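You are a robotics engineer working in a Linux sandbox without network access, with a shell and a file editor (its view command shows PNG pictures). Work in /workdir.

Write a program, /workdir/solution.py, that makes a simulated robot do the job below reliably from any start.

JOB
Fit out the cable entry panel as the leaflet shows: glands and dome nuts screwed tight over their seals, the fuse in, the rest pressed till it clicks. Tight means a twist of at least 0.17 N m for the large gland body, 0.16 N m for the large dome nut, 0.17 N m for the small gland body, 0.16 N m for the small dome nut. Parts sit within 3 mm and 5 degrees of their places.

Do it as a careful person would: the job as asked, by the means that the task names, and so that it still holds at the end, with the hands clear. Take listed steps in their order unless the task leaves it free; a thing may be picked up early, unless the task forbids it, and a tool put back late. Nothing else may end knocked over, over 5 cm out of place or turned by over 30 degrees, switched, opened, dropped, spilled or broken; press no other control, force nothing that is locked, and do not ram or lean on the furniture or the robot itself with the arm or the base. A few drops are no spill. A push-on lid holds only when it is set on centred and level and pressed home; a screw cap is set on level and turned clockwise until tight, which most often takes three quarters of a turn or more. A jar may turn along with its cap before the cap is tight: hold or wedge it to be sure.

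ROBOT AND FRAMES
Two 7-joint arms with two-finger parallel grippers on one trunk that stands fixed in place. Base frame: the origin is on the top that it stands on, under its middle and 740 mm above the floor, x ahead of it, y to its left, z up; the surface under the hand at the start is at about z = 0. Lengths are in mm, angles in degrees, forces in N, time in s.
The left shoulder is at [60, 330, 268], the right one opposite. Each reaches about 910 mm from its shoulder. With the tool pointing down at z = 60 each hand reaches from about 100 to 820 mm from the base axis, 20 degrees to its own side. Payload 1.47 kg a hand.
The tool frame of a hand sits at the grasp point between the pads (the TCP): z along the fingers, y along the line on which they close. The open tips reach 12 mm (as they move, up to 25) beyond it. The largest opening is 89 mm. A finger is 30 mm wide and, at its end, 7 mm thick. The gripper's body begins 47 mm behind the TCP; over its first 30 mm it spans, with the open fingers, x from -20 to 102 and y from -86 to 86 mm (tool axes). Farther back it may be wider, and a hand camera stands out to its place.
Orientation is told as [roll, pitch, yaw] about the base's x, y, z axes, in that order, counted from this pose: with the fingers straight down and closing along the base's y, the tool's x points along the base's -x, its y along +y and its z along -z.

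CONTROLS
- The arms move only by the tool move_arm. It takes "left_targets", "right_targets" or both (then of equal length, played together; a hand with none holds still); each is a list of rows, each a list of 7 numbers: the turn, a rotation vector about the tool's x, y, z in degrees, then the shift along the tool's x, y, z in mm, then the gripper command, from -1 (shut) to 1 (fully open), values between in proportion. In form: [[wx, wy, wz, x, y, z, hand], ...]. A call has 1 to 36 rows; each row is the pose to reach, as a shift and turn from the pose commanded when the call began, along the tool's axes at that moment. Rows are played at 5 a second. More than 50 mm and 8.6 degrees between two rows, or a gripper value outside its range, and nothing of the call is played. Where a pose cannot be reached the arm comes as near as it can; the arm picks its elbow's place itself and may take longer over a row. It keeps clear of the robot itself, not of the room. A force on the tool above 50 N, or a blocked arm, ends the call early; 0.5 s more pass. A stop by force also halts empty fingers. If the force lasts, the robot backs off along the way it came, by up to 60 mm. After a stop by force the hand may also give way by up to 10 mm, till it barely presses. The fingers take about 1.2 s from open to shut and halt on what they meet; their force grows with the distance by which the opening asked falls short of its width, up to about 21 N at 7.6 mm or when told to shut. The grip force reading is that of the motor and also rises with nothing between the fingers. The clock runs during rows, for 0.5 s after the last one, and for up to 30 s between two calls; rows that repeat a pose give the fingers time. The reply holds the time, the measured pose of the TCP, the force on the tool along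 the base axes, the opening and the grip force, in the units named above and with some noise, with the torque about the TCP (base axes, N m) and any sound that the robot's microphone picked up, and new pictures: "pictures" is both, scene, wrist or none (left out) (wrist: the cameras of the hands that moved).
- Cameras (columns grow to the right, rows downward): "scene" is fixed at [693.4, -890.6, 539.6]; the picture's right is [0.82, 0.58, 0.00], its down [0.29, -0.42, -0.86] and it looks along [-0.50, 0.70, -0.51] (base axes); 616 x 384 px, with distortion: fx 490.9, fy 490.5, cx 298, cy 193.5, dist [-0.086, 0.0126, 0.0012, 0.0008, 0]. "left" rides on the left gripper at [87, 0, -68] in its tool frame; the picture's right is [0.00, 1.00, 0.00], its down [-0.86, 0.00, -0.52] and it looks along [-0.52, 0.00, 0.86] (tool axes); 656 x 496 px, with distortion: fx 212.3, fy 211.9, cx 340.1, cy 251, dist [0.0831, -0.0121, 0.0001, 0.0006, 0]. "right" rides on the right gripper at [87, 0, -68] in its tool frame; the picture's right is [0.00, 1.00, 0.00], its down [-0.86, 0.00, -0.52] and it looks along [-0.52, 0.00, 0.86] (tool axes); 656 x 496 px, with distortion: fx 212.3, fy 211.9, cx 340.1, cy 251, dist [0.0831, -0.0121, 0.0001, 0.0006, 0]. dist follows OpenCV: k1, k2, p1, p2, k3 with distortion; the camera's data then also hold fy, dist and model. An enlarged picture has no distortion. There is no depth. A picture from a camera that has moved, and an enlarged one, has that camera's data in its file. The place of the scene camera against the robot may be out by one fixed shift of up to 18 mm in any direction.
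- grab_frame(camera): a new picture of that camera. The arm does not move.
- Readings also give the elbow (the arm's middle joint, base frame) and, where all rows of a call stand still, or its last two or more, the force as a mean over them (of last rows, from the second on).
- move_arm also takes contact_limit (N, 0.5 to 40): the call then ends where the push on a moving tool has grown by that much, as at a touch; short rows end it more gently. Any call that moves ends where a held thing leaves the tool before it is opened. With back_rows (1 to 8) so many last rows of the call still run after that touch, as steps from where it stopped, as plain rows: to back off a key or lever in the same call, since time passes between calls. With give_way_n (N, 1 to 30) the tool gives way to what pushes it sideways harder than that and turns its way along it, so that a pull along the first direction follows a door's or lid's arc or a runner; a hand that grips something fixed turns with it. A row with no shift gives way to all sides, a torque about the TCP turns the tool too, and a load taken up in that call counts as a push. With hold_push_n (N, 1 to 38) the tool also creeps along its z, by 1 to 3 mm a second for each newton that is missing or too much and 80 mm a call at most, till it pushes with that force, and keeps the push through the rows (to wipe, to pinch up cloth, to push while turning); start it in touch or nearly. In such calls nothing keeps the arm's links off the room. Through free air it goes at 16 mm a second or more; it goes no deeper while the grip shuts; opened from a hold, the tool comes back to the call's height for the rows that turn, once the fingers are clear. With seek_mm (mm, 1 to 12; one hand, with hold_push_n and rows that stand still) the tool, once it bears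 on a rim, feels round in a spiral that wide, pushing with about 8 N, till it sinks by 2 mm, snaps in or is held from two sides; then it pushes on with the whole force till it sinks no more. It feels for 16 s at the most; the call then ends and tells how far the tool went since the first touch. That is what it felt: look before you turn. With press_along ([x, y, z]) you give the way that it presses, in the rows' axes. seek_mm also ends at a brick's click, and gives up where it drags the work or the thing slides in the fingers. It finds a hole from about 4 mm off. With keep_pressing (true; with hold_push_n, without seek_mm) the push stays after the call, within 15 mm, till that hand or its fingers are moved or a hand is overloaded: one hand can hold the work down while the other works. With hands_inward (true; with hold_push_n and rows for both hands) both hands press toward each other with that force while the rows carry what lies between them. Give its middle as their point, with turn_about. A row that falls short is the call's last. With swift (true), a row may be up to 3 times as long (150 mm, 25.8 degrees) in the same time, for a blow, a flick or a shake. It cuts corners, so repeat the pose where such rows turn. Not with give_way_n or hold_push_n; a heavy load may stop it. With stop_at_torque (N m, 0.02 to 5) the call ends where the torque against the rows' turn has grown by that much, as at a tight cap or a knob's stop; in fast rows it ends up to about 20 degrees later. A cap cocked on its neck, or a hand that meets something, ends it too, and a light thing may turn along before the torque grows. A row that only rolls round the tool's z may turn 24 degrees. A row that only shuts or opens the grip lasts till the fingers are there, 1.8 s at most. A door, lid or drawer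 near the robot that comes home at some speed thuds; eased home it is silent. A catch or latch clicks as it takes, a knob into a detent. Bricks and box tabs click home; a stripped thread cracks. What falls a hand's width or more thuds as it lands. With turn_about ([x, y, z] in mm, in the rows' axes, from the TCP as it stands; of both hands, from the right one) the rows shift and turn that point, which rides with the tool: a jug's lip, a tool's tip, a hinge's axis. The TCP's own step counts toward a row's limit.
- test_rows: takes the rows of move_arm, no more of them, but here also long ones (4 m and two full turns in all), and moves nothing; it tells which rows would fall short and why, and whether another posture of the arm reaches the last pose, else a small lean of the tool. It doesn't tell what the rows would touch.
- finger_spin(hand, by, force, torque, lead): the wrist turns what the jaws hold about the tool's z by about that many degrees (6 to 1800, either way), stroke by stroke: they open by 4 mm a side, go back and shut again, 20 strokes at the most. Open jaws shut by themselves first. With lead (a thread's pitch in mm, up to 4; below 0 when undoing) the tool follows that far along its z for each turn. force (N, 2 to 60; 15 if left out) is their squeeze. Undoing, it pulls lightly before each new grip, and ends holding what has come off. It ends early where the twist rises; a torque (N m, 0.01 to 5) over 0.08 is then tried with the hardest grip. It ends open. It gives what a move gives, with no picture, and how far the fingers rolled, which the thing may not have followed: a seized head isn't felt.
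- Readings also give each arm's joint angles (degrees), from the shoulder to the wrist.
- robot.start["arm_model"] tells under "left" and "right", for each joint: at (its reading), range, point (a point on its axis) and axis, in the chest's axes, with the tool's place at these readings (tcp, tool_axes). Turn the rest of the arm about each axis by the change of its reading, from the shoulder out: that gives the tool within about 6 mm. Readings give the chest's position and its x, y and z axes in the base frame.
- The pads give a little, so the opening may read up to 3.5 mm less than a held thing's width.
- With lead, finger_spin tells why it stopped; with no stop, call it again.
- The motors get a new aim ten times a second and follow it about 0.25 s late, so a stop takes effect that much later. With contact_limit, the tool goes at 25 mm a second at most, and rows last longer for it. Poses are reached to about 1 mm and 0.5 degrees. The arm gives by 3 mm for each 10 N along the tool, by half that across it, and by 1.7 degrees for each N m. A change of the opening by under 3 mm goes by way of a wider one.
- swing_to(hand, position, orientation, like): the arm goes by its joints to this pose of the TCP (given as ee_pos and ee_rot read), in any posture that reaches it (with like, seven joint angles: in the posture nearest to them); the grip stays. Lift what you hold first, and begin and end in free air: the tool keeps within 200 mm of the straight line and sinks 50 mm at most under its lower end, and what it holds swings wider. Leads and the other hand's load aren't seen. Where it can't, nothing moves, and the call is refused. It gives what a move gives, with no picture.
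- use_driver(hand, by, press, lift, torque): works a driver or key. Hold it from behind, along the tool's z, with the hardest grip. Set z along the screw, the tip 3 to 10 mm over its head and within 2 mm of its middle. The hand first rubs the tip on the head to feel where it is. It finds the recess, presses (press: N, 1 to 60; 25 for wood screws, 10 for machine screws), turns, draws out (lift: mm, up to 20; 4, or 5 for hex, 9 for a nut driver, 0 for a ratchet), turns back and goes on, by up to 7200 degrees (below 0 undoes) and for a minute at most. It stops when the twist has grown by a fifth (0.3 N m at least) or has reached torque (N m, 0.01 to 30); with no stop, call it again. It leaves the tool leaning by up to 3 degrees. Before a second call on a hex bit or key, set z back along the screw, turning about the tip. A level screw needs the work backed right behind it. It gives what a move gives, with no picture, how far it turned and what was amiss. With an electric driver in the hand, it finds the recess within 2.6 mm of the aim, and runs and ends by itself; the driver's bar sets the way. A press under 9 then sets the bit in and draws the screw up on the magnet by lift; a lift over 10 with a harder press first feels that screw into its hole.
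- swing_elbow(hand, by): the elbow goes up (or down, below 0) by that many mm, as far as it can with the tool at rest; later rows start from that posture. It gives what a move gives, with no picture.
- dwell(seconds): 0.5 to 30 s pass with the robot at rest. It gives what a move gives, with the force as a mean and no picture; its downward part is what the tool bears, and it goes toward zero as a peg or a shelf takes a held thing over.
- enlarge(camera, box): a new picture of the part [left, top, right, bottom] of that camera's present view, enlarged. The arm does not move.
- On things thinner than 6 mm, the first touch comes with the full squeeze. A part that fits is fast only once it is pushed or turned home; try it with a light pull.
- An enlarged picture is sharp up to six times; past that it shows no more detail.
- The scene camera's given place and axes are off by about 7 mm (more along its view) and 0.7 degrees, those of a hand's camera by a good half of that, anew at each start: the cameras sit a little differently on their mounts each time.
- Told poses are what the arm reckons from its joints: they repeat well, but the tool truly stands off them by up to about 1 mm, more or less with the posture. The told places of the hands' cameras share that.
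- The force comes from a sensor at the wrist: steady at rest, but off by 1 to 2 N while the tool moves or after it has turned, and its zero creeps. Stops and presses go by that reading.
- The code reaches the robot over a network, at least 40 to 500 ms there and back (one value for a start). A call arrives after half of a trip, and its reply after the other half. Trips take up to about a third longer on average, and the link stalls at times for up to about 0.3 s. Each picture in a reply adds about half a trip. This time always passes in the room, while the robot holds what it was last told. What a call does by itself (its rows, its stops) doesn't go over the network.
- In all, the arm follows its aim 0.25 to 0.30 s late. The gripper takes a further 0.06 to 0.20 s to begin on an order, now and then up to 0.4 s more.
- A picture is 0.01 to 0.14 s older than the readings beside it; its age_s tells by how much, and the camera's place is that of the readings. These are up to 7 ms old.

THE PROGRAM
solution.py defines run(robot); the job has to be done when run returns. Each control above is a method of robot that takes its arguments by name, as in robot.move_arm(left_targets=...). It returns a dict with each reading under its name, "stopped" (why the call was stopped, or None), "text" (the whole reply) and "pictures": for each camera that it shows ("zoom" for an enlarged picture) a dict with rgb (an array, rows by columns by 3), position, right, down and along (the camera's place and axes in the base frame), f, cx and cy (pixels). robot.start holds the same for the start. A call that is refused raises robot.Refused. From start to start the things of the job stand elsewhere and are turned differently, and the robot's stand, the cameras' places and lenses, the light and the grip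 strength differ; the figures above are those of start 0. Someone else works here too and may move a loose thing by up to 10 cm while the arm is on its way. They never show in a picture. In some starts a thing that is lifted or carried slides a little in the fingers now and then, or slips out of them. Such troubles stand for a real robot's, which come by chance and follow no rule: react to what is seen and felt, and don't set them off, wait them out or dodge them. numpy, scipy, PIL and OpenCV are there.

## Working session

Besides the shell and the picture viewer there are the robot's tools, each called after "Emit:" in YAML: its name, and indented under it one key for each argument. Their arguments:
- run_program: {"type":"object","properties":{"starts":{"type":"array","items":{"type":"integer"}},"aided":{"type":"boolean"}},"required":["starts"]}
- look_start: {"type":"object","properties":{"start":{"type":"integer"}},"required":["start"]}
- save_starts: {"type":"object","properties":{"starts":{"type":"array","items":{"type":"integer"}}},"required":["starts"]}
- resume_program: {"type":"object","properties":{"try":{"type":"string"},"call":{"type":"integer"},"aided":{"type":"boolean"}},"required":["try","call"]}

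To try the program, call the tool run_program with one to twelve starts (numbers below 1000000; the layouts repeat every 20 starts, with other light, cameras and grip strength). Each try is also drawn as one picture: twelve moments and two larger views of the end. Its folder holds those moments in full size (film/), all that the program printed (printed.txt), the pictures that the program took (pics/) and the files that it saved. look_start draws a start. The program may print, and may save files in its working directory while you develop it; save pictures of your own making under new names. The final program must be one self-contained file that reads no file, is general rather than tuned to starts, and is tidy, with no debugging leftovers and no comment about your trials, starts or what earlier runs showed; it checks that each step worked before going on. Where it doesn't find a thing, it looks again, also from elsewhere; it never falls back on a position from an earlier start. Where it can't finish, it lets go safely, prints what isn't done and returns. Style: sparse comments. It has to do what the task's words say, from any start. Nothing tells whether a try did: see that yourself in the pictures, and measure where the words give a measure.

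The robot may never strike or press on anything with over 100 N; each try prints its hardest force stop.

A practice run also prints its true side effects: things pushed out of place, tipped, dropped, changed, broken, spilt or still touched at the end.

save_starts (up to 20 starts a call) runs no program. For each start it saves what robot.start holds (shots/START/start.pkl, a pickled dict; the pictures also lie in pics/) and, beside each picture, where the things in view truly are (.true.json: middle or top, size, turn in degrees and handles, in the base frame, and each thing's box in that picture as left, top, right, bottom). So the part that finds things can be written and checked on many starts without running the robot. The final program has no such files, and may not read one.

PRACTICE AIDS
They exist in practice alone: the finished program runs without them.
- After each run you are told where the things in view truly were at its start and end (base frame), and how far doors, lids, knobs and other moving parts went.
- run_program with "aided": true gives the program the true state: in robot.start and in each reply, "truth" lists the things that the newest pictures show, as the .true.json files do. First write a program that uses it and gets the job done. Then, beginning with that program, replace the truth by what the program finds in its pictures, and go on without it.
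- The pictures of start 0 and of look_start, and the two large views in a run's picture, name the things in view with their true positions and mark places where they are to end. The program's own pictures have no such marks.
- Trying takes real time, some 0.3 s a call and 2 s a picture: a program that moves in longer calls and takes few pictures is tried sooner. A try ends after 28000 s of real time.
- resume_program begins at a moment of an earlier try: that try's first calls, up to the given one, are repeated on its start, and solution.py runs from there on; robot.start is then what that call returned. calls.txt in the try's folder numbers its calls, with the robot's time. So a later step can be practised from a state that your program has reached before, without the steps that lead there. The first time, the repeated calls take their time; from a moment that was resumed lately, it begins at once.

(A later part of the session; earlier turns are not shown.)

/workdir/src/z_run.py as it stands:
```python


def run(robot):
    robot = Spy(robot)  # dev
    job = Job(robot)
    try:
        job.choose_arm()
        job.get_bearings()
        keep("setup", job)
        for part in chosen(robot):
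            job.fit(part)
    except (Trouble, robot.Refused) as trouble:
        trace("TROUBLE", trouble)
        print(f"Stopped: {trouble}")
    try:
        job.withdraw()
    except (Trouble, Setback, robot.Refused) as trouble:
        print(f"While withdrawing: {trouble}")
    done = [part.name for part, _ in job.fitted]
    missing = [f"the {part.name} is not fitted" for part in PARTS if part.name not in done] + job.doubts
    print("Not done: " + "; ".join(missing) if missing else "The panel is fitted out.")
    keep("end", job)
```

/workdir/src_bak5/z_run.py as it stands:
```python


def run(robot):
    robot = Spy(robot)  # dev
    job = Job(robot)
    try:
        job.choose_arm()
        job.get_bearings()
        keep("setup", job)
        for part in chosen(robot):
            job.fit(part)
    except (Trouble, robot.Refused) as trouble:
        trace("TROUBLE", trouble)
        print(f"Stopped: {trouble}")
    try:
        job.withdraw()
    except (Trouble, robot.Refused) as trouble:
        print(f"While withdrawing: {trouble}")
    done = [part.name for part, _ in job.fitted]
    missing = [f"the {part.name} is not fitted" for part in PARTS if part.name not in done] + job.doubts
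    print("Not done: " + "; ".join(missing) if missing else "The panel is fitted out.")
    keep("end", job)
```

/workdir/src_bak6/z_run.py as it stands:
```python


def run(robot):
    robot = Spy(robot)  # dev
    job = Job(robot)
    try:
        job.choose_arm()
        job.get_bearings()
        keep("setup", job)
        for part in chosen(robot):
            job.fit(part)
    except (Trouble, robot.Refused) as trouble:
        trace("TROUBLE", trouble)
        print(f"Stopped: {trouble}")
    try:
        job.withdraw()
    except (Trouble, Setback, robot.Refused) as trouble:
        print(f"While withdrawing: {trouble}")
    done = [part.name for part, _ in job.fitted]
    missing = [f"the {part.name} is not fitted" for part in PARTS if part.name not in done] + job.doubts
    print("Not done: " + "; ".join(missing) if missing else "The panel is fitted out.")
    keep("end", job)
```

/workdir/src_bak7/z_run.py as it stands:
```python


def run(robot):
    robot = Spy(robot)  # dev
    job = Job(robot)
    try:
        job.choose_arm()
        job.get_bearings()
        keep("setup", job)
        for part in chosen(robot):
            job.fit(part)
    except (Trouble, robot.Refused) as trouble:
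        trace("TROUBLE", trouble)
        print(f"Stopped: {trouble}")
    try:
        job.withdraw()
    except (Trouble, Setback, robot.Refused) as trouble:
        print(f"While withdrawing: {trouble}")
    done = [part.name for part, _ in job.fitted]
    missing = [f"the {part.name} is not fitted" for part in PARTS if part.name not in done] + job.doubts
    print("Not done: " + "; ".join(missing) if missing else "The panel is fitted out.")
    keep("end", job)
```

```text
truly, at the end (base frame, mm): red gland seal middle [234.0, -131.0, 84.0], turned -53.0 degrees; blue gland seal middle [281.0, -188.0, 71.0], turned 170.0 degrees; fuse middle [579.0, -336.0, 20.0], turned -33.0 degrees; large gland body middle [234.0, -141.0, 57.0], turned -73.0 degrees; large dome nut middle [235.0, -5.0, 11.0], turned -50.0 degrees; small gland body middle [281.0, -188.0, 57.0], turned 31.0 degrees; small dome nut middle [274.0, 93.0, 11.0], turned 12.0 degrees; mains inlet middle [340.0, -431.0, 14.0], turned -44.0 degrees; green indicator middle [613.0, -358.0, 22.0], turned -33.0 degrees; white grommet middle [530.0, -380.0, 9.0], turned -60.0 degrees; fuse holder middle [546.0, -314.0, 20.0], turned -33.0 degrees; fuse cap middle [435.0, -356.0, 7.0], turned -23.0 degrees; leaflet middle [505.0, -44.0, 133.0], turned -42.0 degrees; parts block middle [579.0, -336.0, 8.0], turned -33.0 degrees
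large gland body: it slipped out of the fingers; trying again
small gland body: it slipped out of the fingers; trying again
red gland seal: it slipped out of the fingers; trying again
FAIL red gland seal the red gland seal was not found within reach
blue gland seal: it slipped out of the fingers; trying again
blue gland seal: it does not go into its place; trying again
blue gland seal: it does not go into its place; trying again
blue gland seal: it does not go into its place; trying again
blue gland seal: it does not go into its place; trying again
blue gland seal: it does not go into its place; trying again
blue gland seal: it does not go into its place; trying again
blue gland seal: it does not go into its place; trying again
blue gland seal: it does not go into its place; trying again
blue gland seal: it does not go into its place; trying again
blue gland seal: it does not go into its place; trying again
blue gland seal: it does not go into its place; trying again
blue gland seal: it does not go into its place; trying again
blue gland seal: it does not go into its place; trying again
FAIL blue gland seal the blue gland seal could not be fitted
[]

start 224: the program ran to its end; ended at 1719 s after 1052 calls; force stops 0; side effects: none; picture: runs/029_start224/film.png
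truly, at the start (base frame, mm): red gland seal middle [124.0, -61.0, 11.0], turned -48.0 degrees; blue gland seal middle [79.0, 60.0, 11.0], turned -17.0 degrees; fuse middle [475.0, -161.0, 20.0], turned -42.0 degrees; large gland body middle [276.0, 0.0, 16.0], turned 1.0 degrees; large dome nut middle [235.0, 121.0, 11.0], turned -15.0 degrees; small gland body middle [116.0, 23.0, 16.0], turned -18.0 degrees; small dome nut middle [277.0, 192.0, 11.0], turned -26.0 degrees; mains inlet middle [461.0, -306.0, 14.0], turned 15.0 degrees; green indicator middle [504.0, -188.0, 22.0], turned -42.0 degrees; white grommet middle [469.0, -379.0, 9.0], turned -48.0 degrees; fuse holder middle [445.0, -135.0, 20.0], turned -42.0 degrees; fuse cap middle [397.0, -303.0, 7.0], turned -51.0 degrees; leaflet middle [591.0, 34.0, 133.0], turned -33.0 degrees; parts block middle [475.0, -161.0, 8.0], turned -42.0 degrees
truly, at the end (base frame, mm): red gland seal middle [234.0, -71.0, 71.0], turned -83.0 degrees; blue gland seal middle [281.0, -119.0, 79.0], turned 27.0 degrees; fuse middle [475.0, -161.0, 20.0], turned -42.0 degrees; large gland body middle [234.0, -70.0, 57.0], turned -53.0 degrees; large dome nut middle [235.0, 121.0, 11.0], turned -15.0 degrees; small gland body middle [281.0, -117.0, 57.0], turned 49.0 degrees; small dome nut middle [277.0, 192.0, 11.0], turned -26.0 degrees; mains inlet middle [461.0, -306.0, 14.0], turned 15.0 degrees; green indicator middle [504.0, -188.0, 22.0], turned -42.0 degrees; white grommet middle [469.0, -379.0, 9.0], turned -48.0 degrees; fuse holder middle [445.0, -135.0, 20.0], turned -42.0 degrees; fuse cap middle [397.0, -303.0, 7.0], turned -51.0 degrees; parts block middle [475.0, -161.0, 8.0], turned -42.0 degrees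; leaflet middle [591.0, 34.0, 133.0], turned -33.0 degrees
red gland seal: it does not go into its place; trying again
red gland seal: it does not go into its place; trying again
red gland seal: it does not go into its place; trying again
red gland seal: it does not go into its place; trying again
red gland seal: it does not go into its place; trying again
red gland seal: it does not go into its place; trying again
red gland seal: it does not go into its place; trying again
red gland seal: it does not go into its place; trying again
red gland seal: it does not go into its place; trying again
red gland seal: it does not go into its place; trying again
red gland seal: it does not go into its place; trying again
red gland seal: it does not go into its place; trying again
red gland seal: it does not go into its place; trying again
red gland seal: it does not go into its place; trying again
FAIL red gland seal the red gland seal could not be fitted
blue gland seal: it does not go into its place; trying again
blue gland seal: it does not go into its place; trying again
blue gland seal: it does not go into its place; trying again
blue gland seal: it does not go into its place; trying again
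blue gland seal: it does not go into its place; trying again
blue gland seal: it does not go into its place; trying again
blue gland seal: it does not go into its place; trying again
blue gland seal: it does not go into its place; trying again
blue gland seal: it does not go into its place; trying again
blue gland seal: it does not go into its place; trying again
blue gland seal: it does not go into its place; trying again
blue gland seal: it does not go into its place; trying again
blue gland seal: it does not go into its place; trying again
blue gland seal: it does not go into its place; trying again
FAIL blue gland seal the blue gland seal could not be fitted
[]

start 225: the program ran to its end; ended at 1926 s after 1215 calls; force stops 0; side effects: none; picture: runs/029_start225/film.png
truly, at the start (base frame, mm): red gland seal middle [459.0, 378.0, 11.0], turned -120.0 degrees; blue gland seal middle [567.0, 365.0, 11.0], turned -111.0 degrees; large gland body middle [375.0, 466.0, 16.0], turned -118.0 degrees; large dome nut middle [436.0, 223.0, 11.0], turned -95.0 degrees; small gland body middle [447.0, 514.0, 16.0], turned -104.0 degrees; small dome nut middle [596.0, 292.0, 11.0], turned -128.0 degrees; mains inlet middle [150.0, 170.0, 14.0], turned -129.0 degrees; green indicator middle [149.0, -109.0, 22.0], turned -162.0 degrees; white grommet middle [110.0, -6.0, 9.0], turned -118.0 degrees; fuse holder middle [225.0, -84.0, 20.0], turned -162.0 degrees; leaflet middle [548.0, 17.0, 133.0], turned -144.0 degrees; parts block middle [187.0, -96.0, 8.0], turned -162.0 degrees
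truly, at the end (base frame, mm): red gland seal middle [355.0, 261.0, 71.0], turned -28.0 degrees; blue gland seal middle [307.0, 214.0, 71.0], turned 129.0 degrees; fuse middle [187.0, -96.0, 20.0], turned -162.0 degrees; large gland body middle [354.0, 261.0, 57.0], turned 86.0 degrees; large dome nut middle [436.0, 223.0, 11.0], turned -95.0 degrees; small gland body middle [307.0, 214.0, 57.0], turned -22.0 degrees; small dome nut middle [596.0, 292.0, 11.0], turned -128.0 degrees; mains inlet middle [150.0, 170.0, 14.0], turned -129.0 degrees; green indicator middle [149.0, -109.0, 22.0], turned -162.0 degrees; white grommet middle [110.0, -6.0, 9.0], turned -118.0 degrees; fuse holder middle [225.0, -84.0, 20.0], turned -162.0 degrees; leaflet middle [548.0, 17.0, 133.0], turned -144.0 degrees; parts block middle [187.0, -96.0, 8.0], turned -162.0 degrees
large gland body: it slipped out of the fingers; trying again
small gland body: it slipped out of the fingers; trying again
red gland seal: it does not go into its place; trying again
red gland seal: it does not go into its place; trying again
red gland seal: it does not go into its place; trying again
red gland seal: it does not go into its place; trying again
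red gland seal: it does not go into its place; trying again
red gland seal: it does not go into its place; trying again
red gland seal: it does not go into its place; trying again
red gland seal: it does not go into its place; trying again
red gland seal: it does not go into its place; trying again
red gland seal: it does not go into its place; trying again
red gland seal: it does not go into its place; trying again
red gland seal: it does not go into its place; trying again
red gland seal: it slipped out of the fingers; trying again
FAIL red gland seal the red gland seal does not go home
blue gland seal: it is no longer where it was seen; trying again
blue gland seal: it does not go into its place; trying again
blue gland seal: it does not go into its place; trying again
blue gland seal: it does not go into its place; trying again
blue gland seal: it does not go into its place; trying again
blue gland seal: it does not go into its place; trying again
blue gland seal: it does not go into its place; trying again
blue gland seal: it does not go into its place; trying again
blue gland seal: it does not go into its place; trying again
blue gland seal: it does not go into its place; trying again
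blue gland seal: it does not go into its place; trying again
blue gland seal: it does not go into its place; trying again
blue gland seal: it does not go into its place; trying again
blue gland seal: it does not go into its place; trying again
FAIL blue gland seal the blue gland seal could not be fitted
[]

start 226: the program ran to its end; ended at 2057 s after 1166 calls; force stops 0; side effects: none; picture: runs/029_start226/film.png
truly, at the start (base frame, mm): red gland seal middle [175.0, 38.0, 11.0], turned -77.0 degrees; blue gland seal middle [54.0, -48.0, 11.0], turned -14.0 degrees; fuse middle [601.0, -195.0, 20.0], turned -74.0 degrees; large gland body middle [53.0, -131.0, 16.0], turned -31.0 degrees; large dome nut middle [249.0, -17.0, 11.0], turned 5.0 degrees; small gland body middle [121.0, -57.0, 16.0], turned -37.0 degrees; small dome nut middle [120.0, 106.0, 11.0], turned -2.0 degrees; mains inlet middle [446.0, -345.0, 14.0], turned -42.0 degrees; green indicator middle [612.0, -234.0, 22.0], turned -74.0 degrees; white grommet middle [530.0, -364.0, 9.0], turned -28.0 degrees; fuse holder middle [590.0, -157.0, 20.0], turned -74.0 degrees; fuse cap middle [455.0, -239.0, 7.0], turned -18.0 degrees; leaflet middle [420.0, 73.0, 133.0], turned -32.0 degrees; parts block middle [601.0, -195.0, 8.0], turned -74.0 degrees
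truly, at the end (base frame, mm): red gland seal middle [234.0, -141.0, 71.0], turned -129.0 degrees; blue gland seal middle [281.0, -188.0, 71.0], turned 30.0 degrees; fuse middle [601.0, -195.0, 20.0], turned -74.0 degrees; large gland body middle [234.0, -141.0, 57.0], turned -115.0 degrees; large dome nut middle [249.0, -17.0, 11.0], turned 5.0 degrees; small gland body middle [281.0, -188.0, 57.0], turned 30.0 degrees; small dome nut middle [120.0, 106.0, 11.0], turned -2.0 degrees; mains inlet middle [446.0, -345.0, 14.0], turned -42.0 degrees; green indicator middle [612.0, -234.0, 22.0], turned -74.0 degrees; white grommet middle [530.0, -364.0, 9.0], turned -28.0 degrees; fuse holder middle [590.0, -157.0, 20.0], turned -74.0 degrees; fuse cap middle [455.0, -239.0, 7.0], turned -18.0 degrees; leaflet middle [420.0, 73.0, 133.0], turned -32.0 degrees; parts block middle [601.0, -195.0, 8.0], turned -74.0 degrees
large gland body: the fingers could not get down beside it; trying again
large gland body: the fingers could not get down beside it; trying again
large gland body: the fingers could not get down beside it; trying again
red gland seal: it does not go into its place; trying again
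red gland seal: it does not go into its place; trying again
red gland seal: it does not go into its place; trying again
red gland seal: it does not go into its place; trying again
red gland seal: it does not go into its place; trying again
red gland seal: it does not go into its place; trying again
red gland seal: it does not go into its place; trying again
red gland seal: it does not go into its place; trying again
red gland seal: it does not go into its place; trying again
red gland seal: it does not go into its place; trying again
red gland seal: it does not go into its place; trying again
red gland seal: it slipped out of the fingers; trying again
FAIL red gland seal the red gland seal does not go home
blue gland seal: it slipped out of the fingers; trying again
blue gland seal: it slipped out of the fingers; trying again
blue gland seal: it is no longer where it was seen; trying again
blue gland seal: it does not go into its place; trying again
blue gland seal: it does not go into its place; trying again
blue gland seal: it does not go into its place; trying again
blue gland seal: it does not go into its place; trying again
blue gland seal: it does not go into its place; trying again
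blue gland seal: it does not go into its place; trying again
blue gland seal: it does not go into its place; trying again
blue gland seal: it does not go into its place; trying again
blue gland seal: it does not go into its place; trying again
FAIL blue gland seal the blue gland seal could not be fitted
[]

start 227: the program ran to its end; ended at 1624 s after 942 calls; force stops 0; side effects: none; picture: runs/029_start227/film.png
truly, at the start (base frame, mm): red gland seal middle [459.0, 310.0, 11.0], turned -99.0 degrees; blue gland seal middle [506.0, 261.0, 11.0], turned -170.0 degrees; fuse middle [231.0, -56.0, 20.0], turned -115.0 degrees; large gland body middle [319.0, 388.0, 16.0], turned -100.0 degrees; large dome nut middle [484.0, 165.0, 11.0], turned -133.0 degrees; small gland body middle [475.0, 506.0, 16.0], turned -93.0 degrees; small dome nut middle [547.0, 201.0, 11.0], turned -74.0 degrees; mains inlet middle [144.0, 47.0, 14.0], turned -99.0 degrees; green indicator middle [214.0, -92.0, 22.0], turned -115.0 degrees; white grommet middle [138.0, -37.0, 9.0], turned -143.0 degrees; fuse holder middle [249.0, -20.0, 20.0], turned -115.0 degrees; fuse cap middle [209.0, 14.0, 7.0], turned -133.0 degrees; leaflet middle [562.0, 5.0, 133.0], turned -136.0 degrees; parts block middle [231.0, -56.0, 8.0], turned -115.0 degrees
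truly, at the end (base frame, mm): red gland seal middle [354.0, 262.0, 71.0], turned -118.0 degrees; blue gland seal middle [306.0, 212.0, 79.0], turned 97.0 degrees; large gland body middle [354.0, 261.0, 57.0], turned 121.0 degrees; large dome nut middle [484.0, 165.0, 11.0], turned -133.0 degrees; small gland body middle [307.0, 214.0, 57.0], turned 162.0 degrees; small dome nut middle [547.0, 201.0, 11.0], turned -74.0 degrees; mains inlet middle [144.0, 47.0, 14.0], turned -99.0 degrees; green indicator middle [214.0, -92.0, 22.0], turned -115.0 degrees; white grommet middle [138.0, -37.0, 9.0], turned -143.0 degrees; fuse holder middle [249.0, -20.0, 20.0], turned -115.0 degrees; leaflet middle [562.0, 5.0, 133.0], turned -136.0 degrees; parts block middle [231.0, -56.0, 8.0], turned -115.0 degrees
red gland seal: it slipped out of the fingers; trying again
red gland seal: it does not go into its place; trying again
red gland seal: it does not go into its place; trying again
red gland seal: it does not go into its place; trying again
red gland seal: it does not go into its place; trying again
red gland seal: it does not go into its place; trying again
red gland seal: it slipped out of the fingers; trying again
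FAIL red gland seal the red gland seal does not go home
blue gland seal: it is no longer where it was seen; trying again
blue gland seal: it does not go into its place; trying again
blue gland seal: it does not go into its place; trying again
blue gland seal: it does not go into its place; trying again
blue gland seal: it does not go into its place; trying again
blue gland seal: it does not go into its place; trying again
blue gland seal: it does not go into its place; trying again
blue gland seal: it does not go into its place; trying again
blue gland seal: it does not go into its place; trying again
blue gland seal: it does not go into its place; trying again
blue gland seal: it does not go into its place; trying again
blue gland seal: it does not go into its place; trying again
blue gland seal: it does not go into its place; trying again
blue gland seal: it does not go into its place; trying again
FAIL blue gland seal the blue gland seal could not be fitted
[]

start 229: the program ran to its end; ended at 1833 s after 1078 calls; force stops 0; side effects: none; picture: runs/029_start229/film.png
truly, at the start (base frame, mm): blue gland seal middle [291.0, 57.0, 11.0], turned -41.0 degrees; fuse middle [508.0, -186.0, 20.0], turned -39.0 degrees; large gland body middle [130.0, -87.0, 16.0], turned -20.0 degrees; large dome nut middle [125.0, 22.0, 11.0], turned -28.0 degrees; small gland body middle [28.0, -87.0, 16.0], turned -61.0 degrees; small dome nut middle [209.0, 108.0, 11.0], turned 6.0 degrees; mains inlet middle [474.0, -370.0, 14.0], turned -9.0 degrees; green indicator middle [539.0, -211.0, 22.0], turned -39.0 degrees; white grommet middle [559.0, -352.0, 9.0], turned -35.0 degrees; fuse holder middle [477.0, -161.0, 20.0], turned -39.0 degrees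; fuse cap middle [520.0, -113.0, 7.0], turned -22.0 degrees; leaflet middle [560.0, 77.0, 133.0], turned -36.0 degrees; parts block middle [508.0, -186.0, 8.0], turned -39.0 degrees
truly, at the end (base frame, mm): red gland seal middle [268.0, -106.0, 77.0], turned -151.0 degrees; blue gland seal middle [316.0, -153.0, 71.0], turned 20.0 degrees; fuse middle [508.0, -186.0, 20.0], turned -39.0 degrees; large gland body middle [269.0, -105.0, 57.0], turned -5.0 degrees; large dome nut middle [125.0, 22.0, 11.0], turned -28.0 degrees; small gland body middle [317.0, -153.0, 57.0], turned 84.0 degrees; small dome nut middle [209.0, 108.0, 11.0], turned 6.0 degrees; mains inlet middle [474.0, -370.0, 14.0], turned -9.0 degrees; green indicator middle [539.0, -211.0, 22.0], turned -39.0 degrees; white grommet middle [559.0, -352.0, 9.0], turned -35.0 degrees; fuse holder middle [477.0, -161.0, 20.0], turned -39.0 degrees; fuse cap middle [520.0, -113.0, 7.0], turned -22.0 degrees; parts block middle [508.0, -186.0, 8.0], turned -39.0 degrees; leaflet middle [560.0, 77.0, 133.0], turned -36.0 degrees
red gland seal: it does not go into its place; trying again
red gland seal: it does not go into its place; trying again
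red gland seal: it slipped out of the fingers; trying again
red gland seal: it does not go into its place; trying again
red gland seal: it does not go into its place; trying again
red gland seal: it does not go into its place; trying again
red gland seal: it does not go into its place; trying again
red gland seal: it does not go into its place; trying again
red gland seal: it does not go into its place; trying again
red gland seal: it does not go into its place; trying again
red gland seal: it does not go into its place; trying again
red gland seal: it does not go into its place; trying again
FAIL red gland seal the red gland seal could not be fitted
blue gland seal: it does not go into its place; trying again
blue gland seal: it does not go into its place; trying again
blue gland seal: it does not go into its place; trying again
blue gland seal: it does not go into its place; trying again
blue gland seal: it does not go into its place; trying again
blue gland seal: it does not go into its place; trying again
blue gland seal: it does not go into its place; trying again
blue gland seal: it does not go into its place; trying again
blue gland seal: it does not go into its place; trying again
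blue gland seal: it does not go into its place; trying again
blue gland seal: it does not go into its place; trying again
blue gland seal: it does not go into its place; trying again
blue gland seal: it does not go into its place; trying again
blue gland seal: it does not go into its place; trying again
FAIL blue gland seal the blue gland seal could not be fitted
[]

start 230: the program ran to its end; ended at 1744 s after 1041 calls; force stops 0; side effects: none; picture: runs/029_start230/film.png
truly, at the start (base frame, mm): red gland seal middle [442.0, 122.0, 11.0], turned -152.0 degrees; blue gland seal middle [474.0, 359.0, 11.0], turned -150.0 degrees; fuse middle [268.0, -44.0, 20.0], turned -156.0 degrees; large gland body middle [293.0, 322.0, 16.0], turned -117.0 degrees; large dome nut middle [473.0, 199.0, 11.0], turned -79.0 degrees; small gland body middle [461.0, 302.0, 16.0], turned -128.0 degrees; small dome nut middle [575.0, 349.0, 11.0], turned -87.0 degrees; mains inlet middle [141.0, 28.0, 14.0], turned -74.0 degrees; green indicator middle [231.0, -60.0, 22.0], turned -156.0 degrees; white grommet middle [182.0, -159.0, 9.0], turned -104.0 degrees; fuse holder middle [304.0, -28.0, 20.0], turned -156.0 degrees; fuse cap middle [170.0, -80.0, 7.0], turned -158.0 degrees; leaflet middle [561.0, -20.0, 133.0], turned -126.0 degrees; parts block middle [268.0, -44.0, 8.0], turned -156.0 degrees
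truly, at the end (base frame, mm): red gland seal middle [354.0, 190.0, 71.0], turned 122.0 degrees; blue gland seal middle [305.0, 145.0, 78.0], turned 162.0 degrees; fuse middle [268.0, -44.0, 20.0], turned -156.0 degrees; large gland body middle [354.0, 190.0, 57.0], turned -4.0 degrees; large dome nut middle [473.0, 199.0, 11.0], turned -79.0 degrees; small gland body middle [307.0, 143.0, 57.0], turned -140.0 degrees; small dome nut middle [575.0, 349.0, 11.0], turned -87.0 degrees; mains inlet middle [141.0, 28.0, 14.0], turned -74.0 degrees; green indicator middle [231.0, -60.0, 22.0], turned -156.0 degrees; white grommet middle [182.0, -159.0, 9.0], turned -104.0 degrees; fuse holder middle [304.0, -28.0, 20.0], turned -156.0 degrees; fuse cap middle [170.0, -80.0, 7.0], turned -158.0 degrees; parts block middle [268.0, -44.0, 8.0], turned -156.0 degrees; leaflet middle [561.0, -20.0, 133.0], turned -126.0 degrees
red gland seal: it does not go into its place; trying again
red gland seal: it does not go into its place; trying again
red gland seal: it does not go into its place; trying again
red gland seal: it does not go into its place; trying again
red gland seal: it does not go into its place; trying again
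red gland seal: it does not go into its place; trying again
red gland seal: it does not go into its place; trying again
red gland seal: it does not go into its place; trying again
red gland seal: it does not go into its place; trying again
red gland seal: it does not go into its place; trying again
red gland seal: it does not go into its place; trying again
red gland seal: it does not go into its place; trying again
red gland seal: it does not go into its place; trying again
red gland seal: it does not go into its place; trying again
FAIL red gland seal the red gland seal could not be fitted
blue gland seal: it is no longer where it was seen; trying again
blue gland seal: it does not go into its place; trying again
blue gland seal: it does not go into its place; trying again
blue gland seal: it does not go into its place; trying again
blue gland seal: it does not go into its place; trying again
blue gland seal: it does not go into its place; trying again
blue gland seal: it does not go into its place; trying again
blue gland seal: it does not go into its place; trying again
blue gland seal: it does not go into its place; trying again
blue gland seal: it does not go into its place; trying again
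blue gland seal: it does not go into its place; trying again
blue gland seal: it does not go into its place; trying again
blue gland seal: it does not go into its place; trying again
blue gland seal: it does not go into its place; trying again
FAIL blue gland seal the blue gland seal could not be fitted
[]

start 233: the program ran to its end; ended at 1871 s after 1039 calls; force stops 0; side effects: none; picture: runs/029_start233/film.png
truly, at the start (base frame, mm): red gland seal middle [269.0, -71.0, 11.0], turned -24.0 degrees; blue gland seal middle [181.0, 100.0, 11.0], turned -77.0 degrees; fuse middle [580.0, -258.0, 20.0], turned -20.0 degrees; large gland body middle [95.0, -197.0, 16.0], turned -9.0 degrees; large dome nut middle [312.0, -32.0, 11.0], turned -31.0 degrees; small gland body middle [58.0, -61.0, 16.0], turned -60.0 degrees; small dome nut middle [208.0, 154.0, 11.0], turned -47.0 degrees; mains inlet middle [293.0, -385.0, 14.0], turned -29.0 degrees; green indicator middle [618.0, -271.0, 22.0], turned -20.0 degrees; white grommet middle [570.0, -401.0, 9.0], turned -66.0 degrees; fuse holder middle [542.0, -244.0, 20.0], turned -20.0 degrees; fuse cap middle [472.0, -182.0, 7.0], turned -81.0 degrees; leaflet middle [464.0, 46.0, 133.0], turned -46.0 degrees; parts block middle [580.0, -258.0, 8.0], turned -20.0 degrees
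truly, at the end (base frame, mm): red gland seal middle [234.0, -139.0, 78.0], turned 0.0 degrees; blue gland seal middle [282.0, -188.0, 71.0], turned -110.0 degrees; fuse middle [580.0, -258.0, 20.0], turned -20.0 degrees; large gland body middle [234.0, -141.0, 57.0], turned -7.0 degrees; large dome nut middle [312.0, -32.0, 11.0], turned -31.0 degrees; small gland body middle [281.0, -188.0, 57.0], turned 49.0 degrees; small dome nut middle [208.0, 154.0, 11.0], turned -47.0 degrees; mains inlet middle [293.0, -385.0, 14.0], turned -29.0 degrees; green indicator middle [618.0, -271.0, 22.0], turned -20.0 degrees; white grommet middle [570.0, -401.0, 9.0], turned -66.0 degrees; fuse holder middle [542.0, -244.0, 20.0], turned -20.0 degrees; fuse cap middle [472.0, -182.0, 7.0], turned -81.0 degrees; leaflet middle [464.0, 46.0, 133.0], turned -46.0 degrees; parts block middle [580.0, -258.0, 8.0], turned -20.0 degrees
red gland seal: it does not go into its place; trying again
red gland seal: it slipped out of the fingers; trying again
red gland seal: it does not go into its place; trying again
red gland seal: it does not go into its place; trying again
red gland seal: it does not go into its place; trying again
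red gland seal: it does not go into its place; trying again
red gland seal: it does not go into its place; trying again
red gland seal: it does not go into its place; trying again
red gland seal: it does not go into its place; trying again
red gland seal: it does not go into its place; trying again
red gland seal: it does not go into its place; trying again
red gland seal: it does not go into its place; trying again
red gland seal: it does not go into its place; trying again
red gland seal: it does not go into its place; trying again
FAIL red gland seal the red gland seal could not be fitted
blue gland seal: it does not go into its place; trying again
blue gland seal: it does not go into its place; trying again
blue gland seal: it does not go into its place; trying again
blue gland seal: it does not go into its place; trying again
blue gland seal: it does not go into its place; trying again
blue gland seal: it does not go into its place; trying again
blue gland seal: it does not go into its place; trying again
blue gland seal: it does not go into its place; trying again
blue gland seal: it does not go into its place; trying again
blue gland seal: it is no longer where it was seen; trying again
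blue gland seal: it does not go into its place; trying again
blue gland seal: it does not go into its place; trying again
blue gland seal: it slipped out of the fingers; trying again
blue gland seal: it does not go into its place; trying again
FAIL blue gland seal the blue gland seal could not be fitted
[]

start 236: the program ran to its end; ended at 2067 s after 1319 calls; force stops 0; side effects: none; picture: runs/029_start236/film.png
truly, at the start (base frame, mm): red gland seal middle [518.0, 307.0, 11.0], turned -147.0 degrees; blue gland seal middle [415.0, 446.0, 11.0], turned -132.0 degrees; large gland body middle [314.0, 371.0, 16.0], turned -119.0 degrees; large dome nut middle [540.0, 179.0, 11.0], turned -119.0 degrees; small gland body middle [462.0, 471.0, 16.0], turned -149.0 degrees; small dome nut middle [571.0, 337.0, 11.0], turned -99.0 degrees; mains inlet middle [40.0, 80.0, 14.0], turned -86.0 degrees; green indicator middle [199.0, -94.0, 22.0], turned -103.0 degrees; white grommet middle [104.0, 129.0, 9.0], turned -121.0 degrees; fuse holder middle [218.0, -17.0, 20.0], turned -103.0 degrees; fuse cap middle [270.0, 23.0, 7.0], turned -158.0 degrees; leaflet middle [552.0, -41.0, 133.0], turned -139.0 degrees; parts block middle [209.0, -56.0, 8.0], turned -103.0 degrees
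truly, at the end (base frame, mm): red gland seal middle [354.0, 261.0, 71.0], turned 85.0 degrees; blue gland seal middle [309.0, 212.0, 78.0], turned -73.0 degrees; large gland body middle [354.0, 261.0, 57.0], turned -125.0 degrees; large dome nut middle [540.0, 179.0, 11.0], turned -119.0 degrees; small gland body middle [307.0, 214.0, 57.0], turned -131.0 degrees; small dome nut middle [571.0, 337.0, 11.0], turned -99.0 degrees; mains inlet middle [40.0, 80.0, 14.0], turned -86.0 degrees; green indicator middle [199.0, -94.0, 22.0], turned -103.0 degrees; white grommet middle [104.0, 129.0, 9.0], turned -120.0 degrees; fuse holder middle [218.0, -17.0, 20.0], turned -103.0 degrees; fuse cap middle [270.0, 23.0, 7.0], turned -158.0 degrees; parts block middle [209.0, -56.0, 8.0], turned -103.0 degrees; leaflet middle [552.0, -41.0, 133.0], turned -139.0 degrees
large gland body: it is no longer where it was seen; trying again
large gland body: it slipped out of the fingers; trying again
small gland body: it slipped out of the fingers; trying again
red gland seal: it slipped out of the fingers; trying again
red gland seal: no grip is within reach
red gland seal: it does not go into its place; trying again
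red gland seal: it does not go into its place; trying again
red gland seal: it does not go into its place; trying again
red gland seal: it does not go into its place; trying again
red gland seal: it does not go into its place; trying again
red gland seal: it does not go into its place; trying again
red gland seal: it does not go into its place; trying again
red gland seal: it does not go into its place; trying again
red gland seal: it does not go into its place; trying again
red gland seal: it does not go into its place; trying again
red gland seal: it does not go into its place; trying again
red gland seal: it does not go into its place; trying again
FAIL red gland seal the red gland seal could not be fitted
blue gland seal: it does not go into its place; trying again
blue gland seal: it does not go into its place; trying again
blue gland seal: it does not go into its place; trying again
blue gland seal: it does not go into its place; trying again
blue gland seal: it does not go into its place; trying again
blue gland seal: it does not go into its place; trying again
blue gland seal: it does not go into its place; trying again
blue gland seal: it does not go into its place; trying again
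blue gland seal: it does not go into its place; trying again
blue gland seal: it does not go into its place; trying again
blue gland seal: it does not go into its place; trying again
blue gland seal: it does not go into its place; trying again
blue gland seal: it does not go into its place; trying again
blue gland seal: it does not go into its place; trying again
FAIL blue gland seal the blue gland seal could not be fitted
[]
```

```bash
cd /workdir; ls; ls runs | tail -20; wc -l src/*.py; cat dev/build.sh
```

```text
dev
pics
runs
shots
solution.py
src
src_bak5
src_bak6
src_bak7
start0
v
028_start196
028_start197
028_start198
028_start199
028_start201
028_start205
028_start208
028_start211
029_start220
029_start221
029_start222
029_start223
029_start224
029_start225
029_start226
029_start227
029_start229
029_start230
029_start233
029_start236
  117 src/a_base.py
  130 src/b_view.py
  142 src/c_panel.py
  179 src/d_shape.py
   46 src/e_parts.py
   86 src/f_room.py
  170 src/g_arm.py
  142 src/g_table.py
  192 src/h_cell.py
  627 src/i_job.py
   22 src/z_run.py
 1853 total
#!/bin/bash
# build.sh [experiment.py]
cd /workdir; cat src/[a-y]_*.py dev/hooks.py dev/mode.py ${1:-src/z_run.py} > solution.py; python3 -c "import ast;ast.parse(open('solution.py').read())"
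```

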